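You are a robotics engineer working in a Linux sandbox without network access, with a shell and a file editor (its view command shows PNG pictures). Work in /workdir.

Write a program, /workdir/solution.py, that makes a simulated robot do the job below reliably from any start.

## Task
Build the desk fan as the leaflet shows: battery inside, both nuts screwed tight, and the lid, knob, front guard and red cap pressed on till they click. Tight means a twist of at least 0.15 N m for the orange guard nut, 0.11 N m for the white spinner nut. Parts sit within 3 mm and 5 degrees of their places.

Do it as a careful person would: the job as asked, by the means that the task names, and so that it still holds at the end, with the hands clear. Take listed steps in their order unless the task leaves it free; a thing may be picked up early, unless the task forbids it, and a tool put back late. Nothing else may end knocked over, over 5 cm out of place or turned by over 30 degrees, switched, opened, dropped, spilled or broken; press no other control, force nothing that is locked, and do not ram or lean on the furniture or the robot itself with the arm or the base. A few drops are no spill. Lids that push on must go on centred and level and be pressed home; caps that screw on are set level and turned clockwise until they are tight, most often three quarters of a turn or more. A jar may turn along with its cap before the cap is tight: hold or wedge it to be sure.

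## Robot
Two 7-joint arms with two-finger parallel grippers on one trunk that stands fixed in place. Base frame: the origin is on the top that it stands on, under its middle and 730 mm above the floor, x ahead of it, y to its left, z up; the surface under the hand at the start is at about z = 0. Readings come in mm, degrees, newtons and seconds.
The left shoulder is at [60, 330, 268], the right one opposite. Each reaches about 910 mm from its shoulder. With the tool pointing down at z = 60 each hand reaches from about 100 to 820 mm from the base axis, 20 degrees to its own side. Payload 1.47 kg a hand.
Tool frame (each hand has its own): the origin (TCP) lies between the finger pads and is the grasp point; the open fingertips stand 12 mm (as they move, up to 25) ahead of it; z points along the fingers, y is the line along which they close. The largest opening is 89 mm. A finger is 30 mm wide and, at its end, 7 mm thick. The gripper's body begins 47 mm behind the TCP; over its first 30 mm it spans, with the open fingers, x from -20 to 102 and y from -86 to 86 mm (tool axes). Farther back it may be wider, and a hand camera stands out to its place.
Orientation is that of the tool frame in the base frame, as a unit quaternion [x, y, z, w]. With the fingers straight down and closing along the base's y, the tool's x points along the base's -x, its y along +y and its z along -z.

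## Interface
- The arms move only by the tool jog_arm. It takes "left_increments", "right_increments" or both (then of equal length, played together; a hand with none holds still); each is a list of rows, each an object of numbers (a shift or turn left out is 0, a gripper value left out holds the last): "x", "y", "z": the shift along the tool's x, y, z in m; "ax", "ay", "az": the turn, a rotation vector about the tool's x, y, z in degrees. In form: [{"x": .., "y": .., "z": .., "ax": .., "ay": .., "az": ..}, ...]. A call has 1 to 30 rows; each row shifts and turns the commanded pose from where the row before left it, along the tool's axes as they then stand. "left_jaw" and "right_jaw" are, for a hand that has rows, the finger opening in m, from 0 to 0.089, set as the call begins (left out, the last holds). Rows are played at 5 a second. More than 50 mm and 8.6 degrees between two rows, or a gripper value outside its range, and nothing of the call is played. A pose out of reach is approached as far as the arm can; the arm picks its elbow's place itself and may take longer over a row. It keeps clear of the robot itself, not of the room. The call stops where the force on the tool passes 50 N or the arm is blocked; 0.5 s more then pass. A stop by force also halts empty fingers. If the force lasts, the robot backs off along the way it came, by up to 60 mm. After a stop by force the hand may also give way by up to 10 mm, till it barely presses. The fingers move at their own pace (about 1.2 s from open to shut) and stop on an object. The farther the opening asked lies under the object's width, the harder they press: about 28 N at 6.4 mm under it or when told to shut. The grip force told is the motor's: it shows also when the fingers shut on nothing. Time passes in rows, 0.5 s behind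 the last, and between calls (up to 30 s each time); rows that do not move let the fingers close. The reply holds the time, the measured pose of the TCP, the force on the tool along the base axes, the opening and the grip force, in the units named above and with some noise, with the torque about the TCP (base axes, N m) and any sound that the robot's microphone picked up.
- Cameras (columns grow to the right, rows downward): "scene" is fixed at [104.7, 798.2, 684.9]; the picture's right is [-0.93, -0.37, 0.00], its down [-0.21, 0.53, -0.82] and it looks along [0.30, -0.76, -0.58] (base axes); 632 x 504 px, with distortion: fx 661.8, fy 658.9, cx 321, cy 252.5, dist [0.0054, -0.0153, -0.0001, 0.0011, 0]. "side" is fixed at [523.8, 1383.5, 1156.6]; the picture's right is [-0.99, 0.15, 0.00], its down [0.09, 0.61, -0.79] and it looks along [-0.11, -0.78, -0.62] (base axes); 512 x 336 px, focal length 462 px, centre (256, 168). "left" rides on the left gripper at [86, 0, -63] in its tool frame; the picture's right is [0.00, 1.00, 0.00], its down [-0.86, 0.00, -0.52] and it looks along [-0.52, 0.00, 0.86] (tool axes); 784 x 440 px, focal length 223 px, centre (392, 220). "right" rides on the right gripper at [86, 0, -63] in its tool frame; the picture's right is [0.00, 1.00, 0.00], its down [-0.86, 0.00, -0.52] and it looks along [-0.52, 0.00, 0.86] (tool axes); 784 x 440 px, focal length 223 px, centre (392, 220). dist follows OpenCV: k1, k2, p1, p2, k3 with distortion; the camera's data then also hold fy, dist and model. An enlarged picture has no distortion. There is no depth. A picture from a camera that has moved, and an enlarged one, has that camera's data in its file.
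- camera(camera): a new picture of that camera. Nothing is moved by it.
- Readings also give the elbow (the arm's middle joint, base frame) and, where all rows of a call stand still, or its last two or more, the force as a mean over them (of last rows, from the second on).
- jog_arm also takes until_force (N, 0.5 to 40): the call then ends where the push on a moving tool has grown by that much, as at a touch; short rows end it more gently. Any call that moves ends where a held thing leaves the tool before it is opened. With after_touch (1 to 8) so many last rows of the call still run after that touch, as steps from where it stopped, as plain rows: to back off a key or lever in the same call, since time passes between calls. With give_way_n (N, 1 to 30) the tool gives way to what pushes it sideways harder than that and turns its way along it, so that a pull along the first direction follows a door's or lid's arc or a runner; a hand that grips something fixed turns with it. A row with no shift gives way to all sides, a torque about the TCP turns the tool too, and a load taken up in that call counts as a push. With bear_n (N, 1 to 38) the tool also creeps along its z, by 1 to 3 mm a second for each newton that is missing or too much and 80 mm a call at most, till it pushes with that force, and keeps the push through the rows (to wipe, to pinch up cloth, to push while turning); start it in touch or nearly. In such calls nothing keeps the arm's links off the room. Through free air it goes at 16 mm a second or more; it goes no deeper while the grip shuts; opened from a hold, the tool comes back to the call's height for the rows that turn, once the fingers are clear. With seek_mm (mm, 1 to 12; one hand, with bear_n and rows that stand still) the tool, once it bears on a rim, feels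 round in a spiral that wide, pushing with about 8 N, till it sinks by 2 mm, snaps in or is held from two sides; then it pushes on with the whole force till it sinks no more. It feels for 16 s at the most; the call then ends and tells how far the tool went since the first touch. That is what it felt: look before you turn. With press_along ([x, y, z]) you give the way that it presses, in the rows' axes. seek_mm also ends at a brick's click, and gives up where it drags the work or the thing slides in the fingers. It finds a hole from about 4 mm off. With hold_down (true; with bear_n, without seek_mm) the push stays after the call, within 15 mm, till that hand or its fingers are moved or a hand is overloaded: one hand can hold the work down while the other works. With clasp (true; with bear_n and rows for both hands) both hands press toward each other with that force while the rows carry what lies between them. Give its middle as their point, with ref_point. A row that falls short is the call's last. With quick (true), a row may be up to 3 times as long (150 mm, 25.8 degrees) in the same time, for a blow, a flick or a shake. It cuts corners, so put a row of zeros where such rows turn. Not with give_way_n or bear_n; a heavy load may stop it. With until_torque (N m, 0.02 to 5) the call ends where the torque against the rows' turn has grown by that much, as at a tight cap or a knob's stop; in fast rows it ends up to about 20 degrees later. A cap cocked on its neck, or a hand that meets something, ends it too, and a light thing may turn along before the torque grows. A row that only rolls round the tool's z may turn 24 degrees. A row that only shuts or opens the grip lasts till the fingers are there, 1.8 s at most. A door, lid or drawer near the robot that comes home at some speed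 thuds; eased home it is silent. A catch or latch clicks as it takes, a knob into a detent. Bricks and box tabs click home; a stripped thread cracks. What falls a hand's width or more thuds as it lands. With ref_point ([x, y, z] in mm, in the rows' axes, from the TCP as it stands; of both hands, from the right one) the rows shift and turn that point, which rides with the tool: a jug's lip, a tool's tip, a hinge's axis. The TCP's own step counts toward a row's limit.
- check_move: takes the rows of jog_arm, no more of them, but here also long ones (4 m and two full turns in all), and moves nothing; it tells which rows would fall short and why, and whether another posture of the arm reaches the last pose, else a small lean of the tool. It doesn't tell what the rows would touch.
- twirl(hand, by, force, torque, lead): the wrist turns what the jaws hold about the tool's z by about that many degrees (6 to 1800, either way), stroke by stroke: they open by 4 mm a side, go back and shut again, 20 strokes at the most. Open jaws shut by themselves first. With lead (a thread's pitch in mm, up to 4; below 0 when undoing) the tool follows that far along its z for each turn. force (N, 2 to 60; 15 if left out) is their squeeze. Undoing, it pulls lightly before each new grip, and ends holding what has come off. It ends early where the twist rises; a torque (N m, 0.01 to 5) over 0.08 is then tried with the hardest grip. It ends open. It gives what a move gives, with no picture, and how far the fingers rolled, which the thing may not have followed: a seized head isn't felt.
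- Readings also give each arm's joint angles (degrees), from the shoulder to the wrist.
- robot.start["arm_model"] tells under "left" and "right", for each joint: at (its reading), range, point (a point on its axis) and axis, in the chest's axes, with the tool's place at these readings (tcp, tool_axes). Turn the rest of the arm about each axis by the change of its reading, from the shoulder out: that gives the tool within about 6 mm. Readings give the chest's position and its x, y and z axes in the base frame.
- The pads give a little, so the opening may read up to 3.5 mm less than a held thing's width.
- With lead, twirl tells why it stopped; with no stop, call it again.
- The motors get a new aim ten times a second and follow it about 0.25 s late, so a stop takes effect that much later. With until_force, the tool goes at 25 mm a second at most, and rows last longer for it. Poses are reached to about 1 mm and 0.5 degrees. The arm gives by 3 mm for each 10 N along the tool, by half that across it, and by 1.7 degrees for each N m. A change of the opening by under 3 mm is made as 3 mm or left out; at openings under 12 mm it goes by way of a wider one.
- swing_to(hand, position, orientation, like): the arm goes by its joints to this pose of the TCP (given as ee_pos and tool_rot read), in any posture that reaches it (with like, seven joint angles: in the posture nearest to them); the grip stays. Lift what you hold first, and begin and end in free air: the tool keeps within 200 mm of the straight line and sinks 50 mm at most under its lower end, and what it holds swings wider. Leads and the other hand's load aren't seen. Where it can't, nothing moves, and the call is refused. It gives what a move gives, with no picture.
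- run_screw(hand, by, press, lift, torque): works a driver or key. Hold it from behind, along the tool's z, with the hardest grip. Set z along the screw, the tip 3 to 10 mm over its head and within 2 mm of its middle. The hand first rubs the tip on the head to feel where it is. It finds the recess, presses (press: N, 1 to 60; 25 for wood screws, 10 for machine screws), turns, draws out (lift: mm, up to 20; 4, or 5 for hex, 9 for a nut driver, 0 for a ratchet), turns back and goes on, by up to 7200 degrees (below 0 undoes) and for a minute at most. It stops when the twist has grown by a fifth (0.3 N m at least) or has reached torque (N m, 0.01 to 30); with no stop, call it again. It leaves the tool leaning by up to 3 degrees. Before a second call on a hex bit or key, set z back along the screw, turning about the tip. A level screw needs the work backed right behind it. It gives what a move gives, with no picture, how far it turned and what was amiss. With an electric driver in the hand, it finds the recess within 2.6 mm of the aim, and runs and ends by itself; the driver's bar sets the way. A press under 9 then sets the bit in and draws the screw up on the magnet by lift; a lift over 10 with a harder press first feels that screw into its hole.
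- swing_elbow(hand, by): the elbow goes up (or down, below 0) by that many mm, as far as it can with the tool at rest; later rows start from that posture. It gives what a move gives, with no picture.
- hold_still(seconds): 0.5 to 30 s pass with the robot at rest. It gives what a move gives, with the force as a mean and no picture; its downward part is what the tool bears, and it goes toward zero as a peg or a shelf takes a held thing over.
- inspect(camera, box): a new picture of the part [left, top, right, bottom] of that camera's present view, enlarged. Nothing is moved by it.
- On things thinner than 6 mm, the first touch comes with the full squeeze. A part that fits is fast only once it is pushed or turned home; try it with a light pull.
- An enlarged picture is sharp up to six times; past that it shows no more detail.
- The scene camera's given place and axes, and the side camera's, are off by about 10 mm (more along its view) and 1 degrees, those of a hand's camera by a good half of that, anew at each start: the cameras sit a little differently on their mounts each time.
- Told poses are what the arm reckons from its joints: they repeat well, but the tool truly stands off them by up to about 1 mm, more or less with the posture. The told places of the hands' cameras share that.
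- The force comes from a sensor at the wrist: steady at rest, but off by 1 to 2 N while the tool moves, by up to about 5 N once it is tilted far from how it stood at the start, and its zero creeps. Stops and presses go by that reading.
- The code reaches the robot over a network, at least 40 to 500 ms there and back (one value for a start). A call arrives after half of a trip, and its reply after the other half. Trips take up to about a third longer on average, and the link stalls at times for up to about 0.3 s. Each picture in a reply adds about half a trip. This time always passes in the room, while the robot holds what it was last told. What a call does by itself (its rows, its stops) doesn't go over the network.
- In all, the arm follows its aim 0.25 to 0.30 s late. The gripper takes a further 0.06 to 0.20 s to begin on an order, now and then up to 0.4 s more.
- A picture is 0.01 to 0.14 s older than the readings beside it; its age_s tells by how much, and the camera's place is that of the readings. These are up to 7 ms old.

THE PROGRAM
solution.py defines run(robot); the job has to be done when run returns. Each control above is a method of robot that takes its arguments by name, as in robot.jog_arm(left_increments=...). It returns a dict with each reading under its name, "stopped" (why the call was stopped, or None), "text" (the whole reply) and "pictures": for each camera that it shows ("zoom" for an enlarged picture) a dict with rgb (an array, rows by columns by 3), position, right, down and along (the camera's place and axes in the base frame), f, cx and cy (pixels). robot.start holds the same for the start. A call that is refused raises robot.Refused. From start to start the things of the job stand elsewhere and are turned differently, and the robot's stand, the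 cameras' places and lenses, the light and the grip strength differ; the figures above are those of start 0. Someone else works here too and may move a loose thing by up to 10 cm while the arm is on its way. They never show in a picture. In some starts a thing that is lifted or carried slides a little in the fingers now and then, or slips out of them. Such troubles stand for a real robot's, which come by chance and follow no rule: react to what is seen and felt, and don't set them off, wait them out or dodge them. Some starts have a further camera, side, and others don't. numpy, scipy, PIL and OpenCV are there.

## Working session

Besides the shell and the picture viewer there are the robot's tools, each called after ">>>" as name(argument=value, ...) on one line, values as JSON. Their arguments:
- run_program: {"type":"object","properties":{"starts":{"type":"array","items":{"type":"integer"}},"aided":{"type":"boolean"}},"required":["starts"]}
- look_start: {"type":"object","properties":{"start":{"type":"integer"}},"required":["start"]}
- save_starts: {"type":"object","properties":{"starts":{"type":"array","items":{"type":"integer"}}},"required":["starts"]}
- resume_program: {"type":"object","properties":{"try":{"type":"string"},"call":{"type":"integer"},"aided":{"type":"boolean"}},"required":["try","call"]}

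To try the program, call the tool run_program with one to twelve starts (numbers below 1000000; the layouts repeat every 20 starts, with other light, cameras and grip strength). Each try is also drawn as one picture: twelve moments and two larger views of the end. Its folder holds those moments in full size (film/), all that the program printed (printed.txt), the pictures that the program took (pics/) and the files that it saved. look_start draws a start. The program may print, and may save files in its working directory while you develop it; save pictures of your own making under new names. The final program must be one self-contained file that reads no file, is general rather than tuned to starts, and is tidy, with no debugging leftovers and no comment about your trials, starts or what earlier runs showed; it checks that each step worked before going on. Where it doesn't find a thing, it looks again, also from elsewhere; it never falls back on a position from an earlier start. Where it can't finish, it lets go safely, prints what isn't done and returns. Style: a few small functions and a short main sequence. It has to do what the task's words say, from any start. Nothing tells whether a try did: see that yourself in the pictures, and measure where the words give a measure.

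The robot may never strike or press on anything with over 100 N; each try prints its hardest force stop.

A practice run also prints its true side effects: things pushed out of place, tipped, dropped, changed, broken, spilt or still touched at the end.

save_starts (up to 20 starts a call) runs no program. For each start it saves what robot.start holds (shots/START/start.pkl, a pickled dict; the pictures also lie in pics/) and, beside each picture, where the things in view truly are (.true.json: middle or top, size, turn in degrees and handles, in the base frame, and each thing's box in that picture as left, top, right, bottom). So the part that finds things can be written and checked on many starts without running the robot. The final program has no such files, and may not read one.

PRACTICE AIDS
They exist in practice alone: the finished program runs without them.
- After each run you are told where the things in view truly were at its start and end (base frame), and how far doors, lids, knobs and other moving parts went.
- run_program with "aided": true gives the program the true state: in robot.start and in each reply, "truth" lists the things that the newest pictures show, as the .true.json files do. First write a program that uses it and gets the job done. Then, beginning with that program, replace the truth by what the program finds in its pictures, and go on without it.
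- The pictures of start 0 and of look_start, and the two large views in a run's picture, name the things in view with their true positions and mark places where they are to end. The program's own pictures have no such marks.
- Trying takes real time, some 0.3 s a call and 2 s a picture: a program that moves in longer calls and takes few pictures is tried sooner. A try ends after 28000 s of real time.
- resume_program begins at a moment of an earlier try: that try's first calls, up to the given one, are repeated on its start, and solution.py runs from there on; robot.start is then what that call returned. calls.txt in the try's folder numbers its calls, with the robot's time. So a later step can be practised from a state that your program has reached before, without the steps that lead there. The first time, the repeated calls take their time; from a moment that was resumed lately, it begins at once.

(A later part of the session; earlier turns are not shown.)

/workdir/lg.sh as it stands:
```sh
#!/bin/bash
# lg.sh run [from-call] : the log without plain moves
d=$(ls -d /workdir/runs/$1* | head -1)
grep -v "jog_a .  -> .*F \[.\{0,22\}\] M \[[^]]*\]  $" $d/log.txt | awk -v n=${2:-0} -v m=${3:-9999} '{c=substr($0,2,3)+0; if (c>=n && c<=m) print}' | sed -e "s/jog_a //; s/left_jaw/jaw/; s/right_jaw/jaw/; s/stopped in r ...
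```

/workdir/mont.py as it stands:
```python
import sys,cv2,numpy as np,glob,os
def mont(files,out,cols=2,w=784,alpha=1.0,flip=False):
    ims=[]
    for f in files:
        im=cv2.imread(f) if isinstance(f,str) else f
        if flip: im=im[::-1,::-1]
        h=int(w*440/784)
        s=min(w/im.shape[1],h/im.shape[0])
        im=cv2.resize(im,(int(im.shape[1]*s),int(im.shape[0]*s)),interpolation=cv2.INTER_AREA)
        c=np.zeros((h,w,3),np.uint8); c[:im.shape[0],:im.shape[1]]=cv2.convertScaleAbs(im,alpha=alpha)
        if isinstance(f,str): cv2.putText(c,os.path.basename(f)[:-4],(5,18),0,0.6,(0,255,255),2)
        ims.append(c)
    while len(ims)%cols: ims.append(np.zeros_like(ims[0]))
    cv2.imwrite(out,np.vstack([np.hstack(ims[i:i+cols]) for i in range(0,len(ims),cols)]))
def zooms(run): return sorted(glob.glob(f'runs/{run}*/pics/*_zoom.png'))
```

View /workdir/start0/pics/000_scene.png

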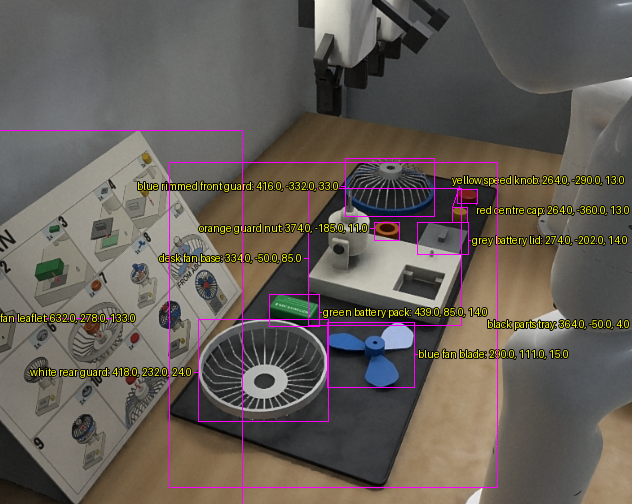

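```bash
cd /workdir && ls -lt v | head -40; ls runs/019_start0 runs/019_start0/film; cat shots/0/pics/000_scene.true.json 2>/dev/null | head -c 1500
```

```text
total 21024
-rw-r--r-- 1 agent agent 2294797 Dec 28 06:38 a.png
-rw-r--r-- 1 agent agent 2264103 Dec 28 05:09 b.png
-rw-r--r-- 1 agent agent 2715613 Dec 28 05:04 d.png
-rw-r--r-- 1 agent agent 2988305 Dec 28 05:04 c.png
-rw-r--r-- 1 agent agent 2010067 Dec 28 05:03 t.png
-rw-r--r-- 1 agent agent 2585209 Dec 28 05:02 all_right.png
-rw-r--r-- 1 agent agent 2725380 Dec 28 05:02 all_left.png
-rw-r--r-- 1 agent agent 3930564 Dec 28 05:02 all_scene.png
runs/019_start0:
calls.txt
cams.pkl
f001_c298_spinnernut.jpg
f002_c300_spinnernut.jpg
f003_c302_spinnernut.jpg
f004_c308_frontguard.jpg
f005_c311_frontguard.jpg
f006_c314_frontguard.jpg
f007_c318_base.jpg
f008_c319_frontguard.jpg
f009_c323_frontguard.jpg
f010_c327_frontguard.jpg
f011_c331_redcap.jpg
f012_c338_redcap.jpg
f013_c341_redcap.jpg
f014_c345_base.jpg
f015_c346_redcap.jpg
f016_c352_redcap.jpg
f017_c356_redcap.jpg
film
film.png
log.txt
pics
printed.txt
solution.py
state_304.pkl
state_327.pkl
state_356.pkl

runs/019_start0/film:
00_553s.png
01_595s.png
02_627s.png
03_627s.png
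04_661s.png
05_739s.png
06_791s.png
07_851s.png
08_897s.png
09_897s.png
10_950s.png
11_961s.png
{"time_s": 0.0, "things": [{"name": "desk fan base", "centre": [334.0, -50.0, 85.0], "size": [156.0, 215.0, 162.0], "yaw": -90.0, "tilt": 0, "foot_top_z": [4.0, 166.0], "box": [308, 188, 461, 325]}, {"name": "green battery pack", "centre": [439.0, 85.0, 14.0], "size": [70.0, 37.0, 19.0], "yaw": 0.0, "tilt": 0, "foot_top_z": [4.0, 23.0], "box": [269, 294, 319, 326]}, {"name": "white rear guard", "centre": [418.0, 232.0, 24.0], "size": [173.0, 173.0, 40.0], "yaw": -90.0, "tilt": 0, "foot_top_z": [4.0, 44.0], "box": [198, 319, 328, 421]}, {"name": "blue fan blade", "centre": [290.0, 111.0, 15.0], "size": [120.0, 131.0, 22.0], "yaw": -120.0, "tilt": 0, "foot_top_z": [4.0, 26.0], "box": [327, 322, 414, 387]}, {"name": "grey battery lid", "centre": [274.0, -202.0, 14.0], "size": [80.0, 74.0, 19.0], "yaw": -90.0, "tilt": 0, "foot_top_z": [4.0, 23.0], "box": [417, 222, 468, 254]}, {"name": "yellow speed knob", "centre": [264.0, -290.0, 13.0], "size": [27.0, 27.0, 17.0], "yaw": -90.0, "tilt": 0, "foot_top_z": [4.0, 21.0], "box": [452, 207, 467, 222]}, {"name": "orange guard nut", "centre": [374.0, -185.0, 11.0], "size": [44.0, 44.0, 14.0], "yaw": -90.0, "tilt": 0, "foot_top_z": [4.0, 18.0], "box": [374, 222, 399, 240]}, {"name": "white spinner nut", "centre": [449.0, -185.0, 15.0], "size": [26.0, 26.0, 21.0], "yaw": -90.0, "tilt": 0, "foot_top_z": [4.0, 25.0]}, {"name": "blue rimmed front guard", "centre": [416.0, -332.0, 33.0], "size": [180.0, 180.0, 57.0], "yaw": -90.0, "tilt": 0, "
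```

View /workdir/runs/019_start0/film.png

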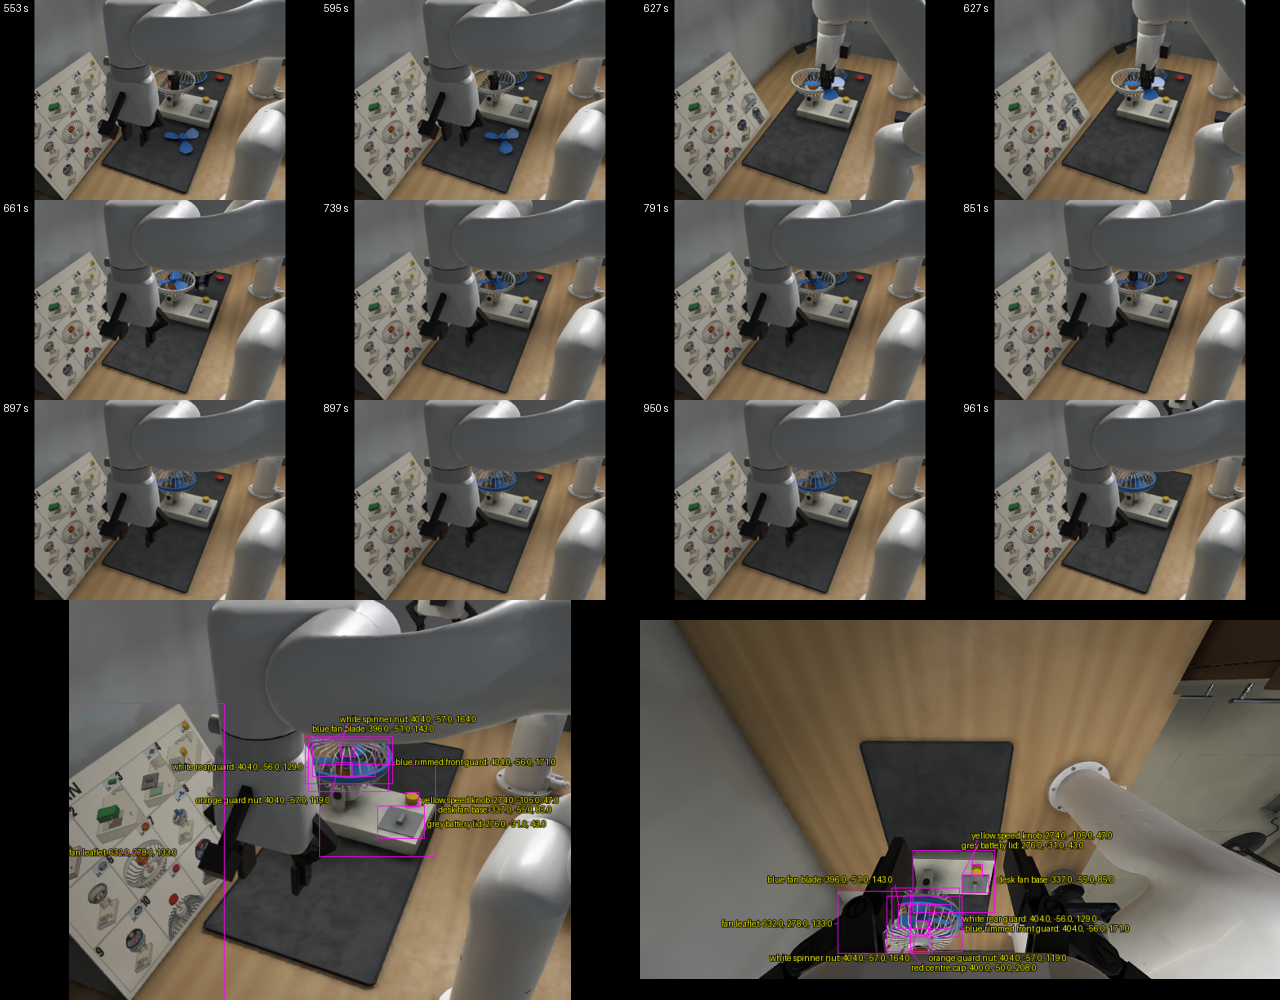

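```bash
cd /workdir && ls runs/002_start0/pics runs/003_start0/pics | head -60; cat runs/019_start0/printed.txt | head
```

```text
runs/002_start0/pics:
000_left.json
000_left.png
000_right.json
000_right.png
000_scene.json
000_scene.png
000_side.json
000_side.png
003_left.json
003_left.png
005_zoom.json
005_zoom.png
006_zoom.json
006_zoom.png
007_zoom.json
007_zoom.png
008_zoom.json
008_zoom.png
009_zoom.json
009_zoom.png
010_zoom.json
010_zoom.png
011_zoom.json
011_zoom.png

runs/003_start0/pics:
000_left.json
000_left.png
000_right.json
000_right.png
000_scene.json
000_scene.png
000_side.json
000_side.png
003_zoom.json
003_zoom.png
004_zoom.json
004_zoom.png
005_zoom.json
005_zoom.png
006_zoom.json
006_zoom.png
007_zoom.json
007_zoom.png
008_zoom.json
008_zoom.png
012_zoom.json
012_zoom.png
013_zoom.json
013_zoom.png
014_zoom.json
014_zoom.png
018_zoom.json
018_zoom.png
019_zoom.json
019_zoom.png
020_zoom.json
020_zoom.png
024_zoom.json
```

```bash
cd /workdir && python3 -c "
from mont import *
mont(zooms('002'),'v/a.png',cols=2,w=900)
"
```

```text
(no output)
```

View /workdir/v/a.png

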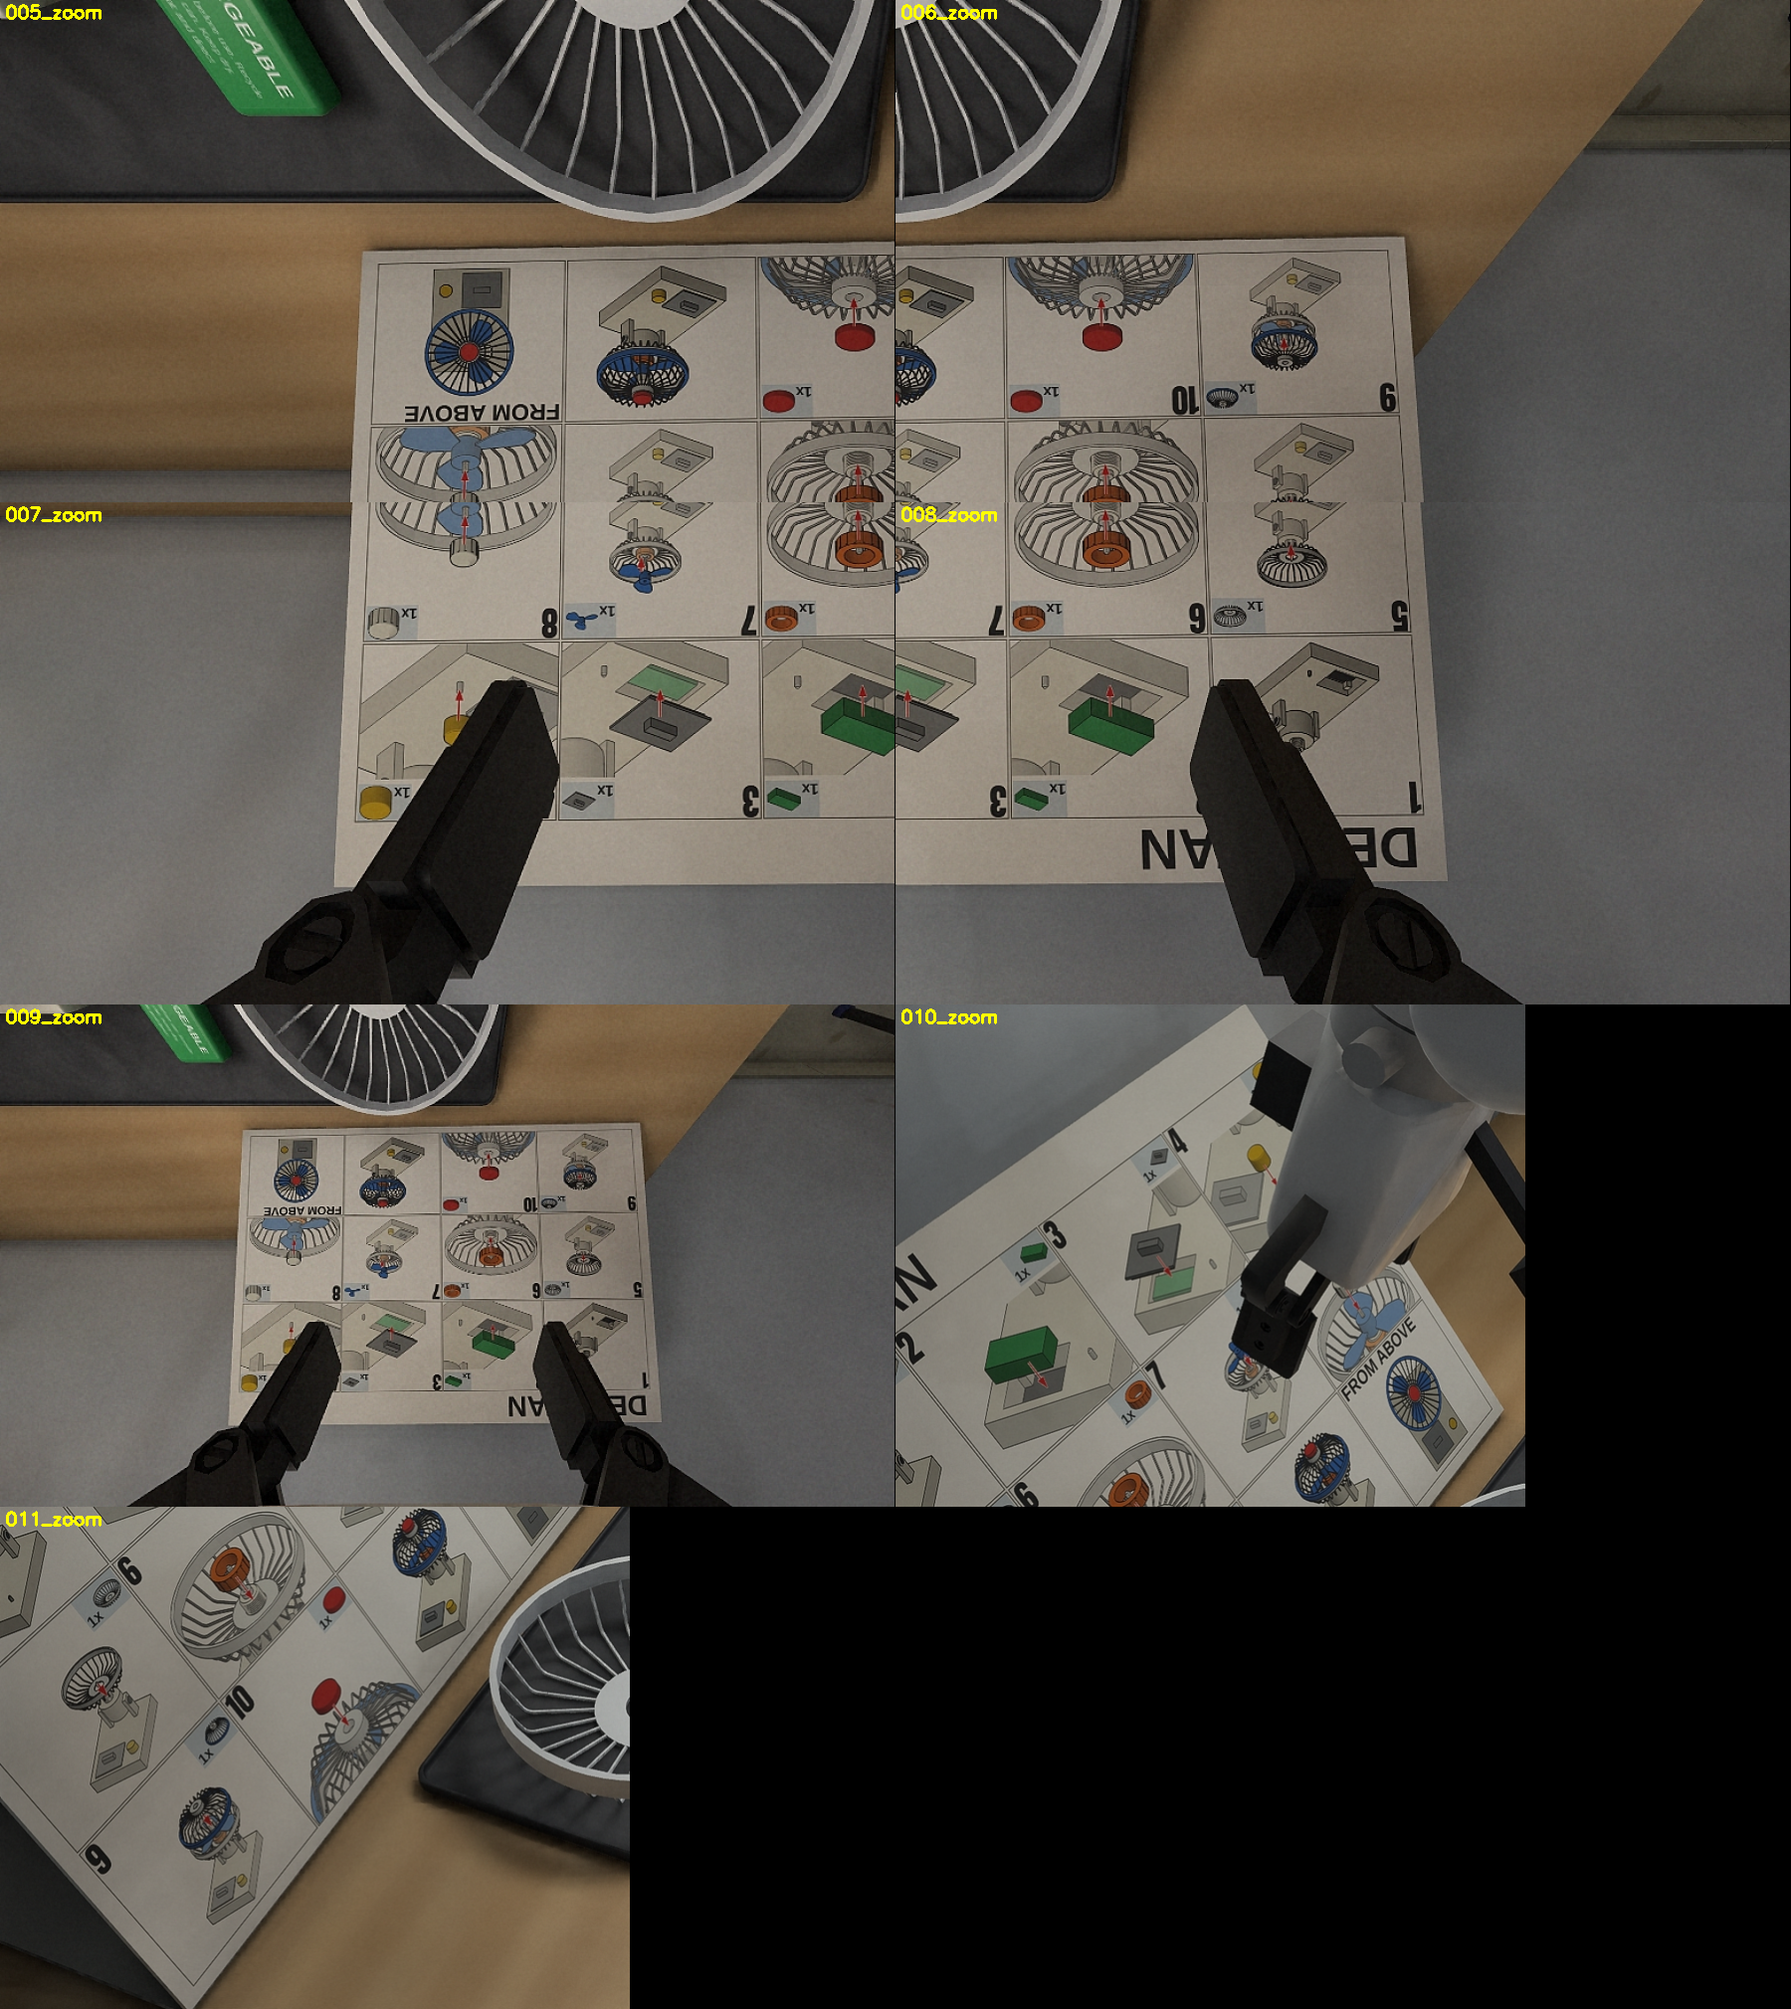

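```bash
cd /workdir && for r in 012 015 018 019; do echo == $r; ./lg.sh $r | grep -E "=====|fit f... base|gap"; done
```

```text
== 012
[ 38 72s] ===== battery
[ 55 101s] fit f004 base [333.04 -49.68 4. ] yaw 0.1 tilt [0. 0.] q 0.56 moved [0.15 0.17 0. ]
[ 62 111s] gap 24.507145732951983
[ 63 117s] gap 0.007145732951983064
[ 71 133s] ===== lid
[ 88 162s] fit f011 base [332.02 -51.11 4. ] yaw -0.2 tilt [0. 0.] q 0.51 moved [-1.01 -1.43 0. ]
[ 93 170s] gap 3.6076370260515063
[ 94 179s] gap -0.6923629739484909
[ 99 185s] ===== knob
[117 214s] fit f018 base [332.67 -51.09 4. ] yaw 0.2 tilt [0. 0.] q 0.60 moved [0.65 0.01 0. ]
[120 218s] gap 0.5362736444613887
[121 226s] gap -0.9637263555386113
[128 241s] ===== rear guard
[145 269s] fit f025 base [333.07 -49.31 4. ] yaw 0.3 tilt [0. 0.] q 0.63 moved [0.4 1.78 0. ]
[150 278s] gap -4.154022985056912
== 015
[127 0s] ===== aside guard nut
[149 269s] ===== aside spinner nut
[171 312s] ===== rear guard
[188 340s] fit f012 base [333.8 -49.43 4. ] yaw -0.1 tilt [0. 0.] q 0.35 moved [1.13 1.67 0. ]
[195 352s] gap -0.9802603326212704
[202 364s] ===== guard nut
[216 388s] fit f019 base [333. -50.09 4. ] yaw 0.3 tilt [0. 0.] q 0.50 moved [-0.8 -0.66 0. ]
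[220 394s] gap 6.075821890611309
== 018
[244 603s] ===== blade
[261 632s] fit f004 base [333.06 -49.85 4. ] yaw 0.4 tilt [0. 0.] q 0.41 moved [0.06 0.24 0. ]
[266 641s] gap 0.8667126021964577
[273 655s] ===== spinner nut
[287 676s] fit f011 base [332.84 -50.07 4. ] yaw 0.2 tilt [0. 0.] q 0.31 moved [-0.22 -0.22 0. ]
[294 687s] gap 6.687096316580494
== 019
[304 853s] ===== front guard
[318 874s] fit f007 base [331.2 -49.94 4. ] yaw 0.2 tilt [0. 0.] q 0.49 moved [-1.64 0.13 0. ]
[321 878s] gap 4.02513829834399
[322 891s] gap 2.0251382983439896
[327 897s] ===== red cap
[345 926s] fit f014 base [331.19 -51.18 4. ] yaw 1.4 tilt [0. 0.] q 0.37 moved [-0.02 -1.25 0. ]
[350 933s] gap 8.433524300397494
[351 950s] gap 8.3335243003975
```

```bash
cd /workdir && python3 -c "
from mont import *
fs=[glob.glob(f'runs/{r}_start0/f{n:03d}_*')[0] for r,n in (('012',4),('012',11),('012',18),('015',12),('015',19),('018',4),('018',11),('019',7),('019',14))]
mont(fs,'v/a.png',cols=3,w=660,alpha=1.5)
"
```

```text
(no output)
```

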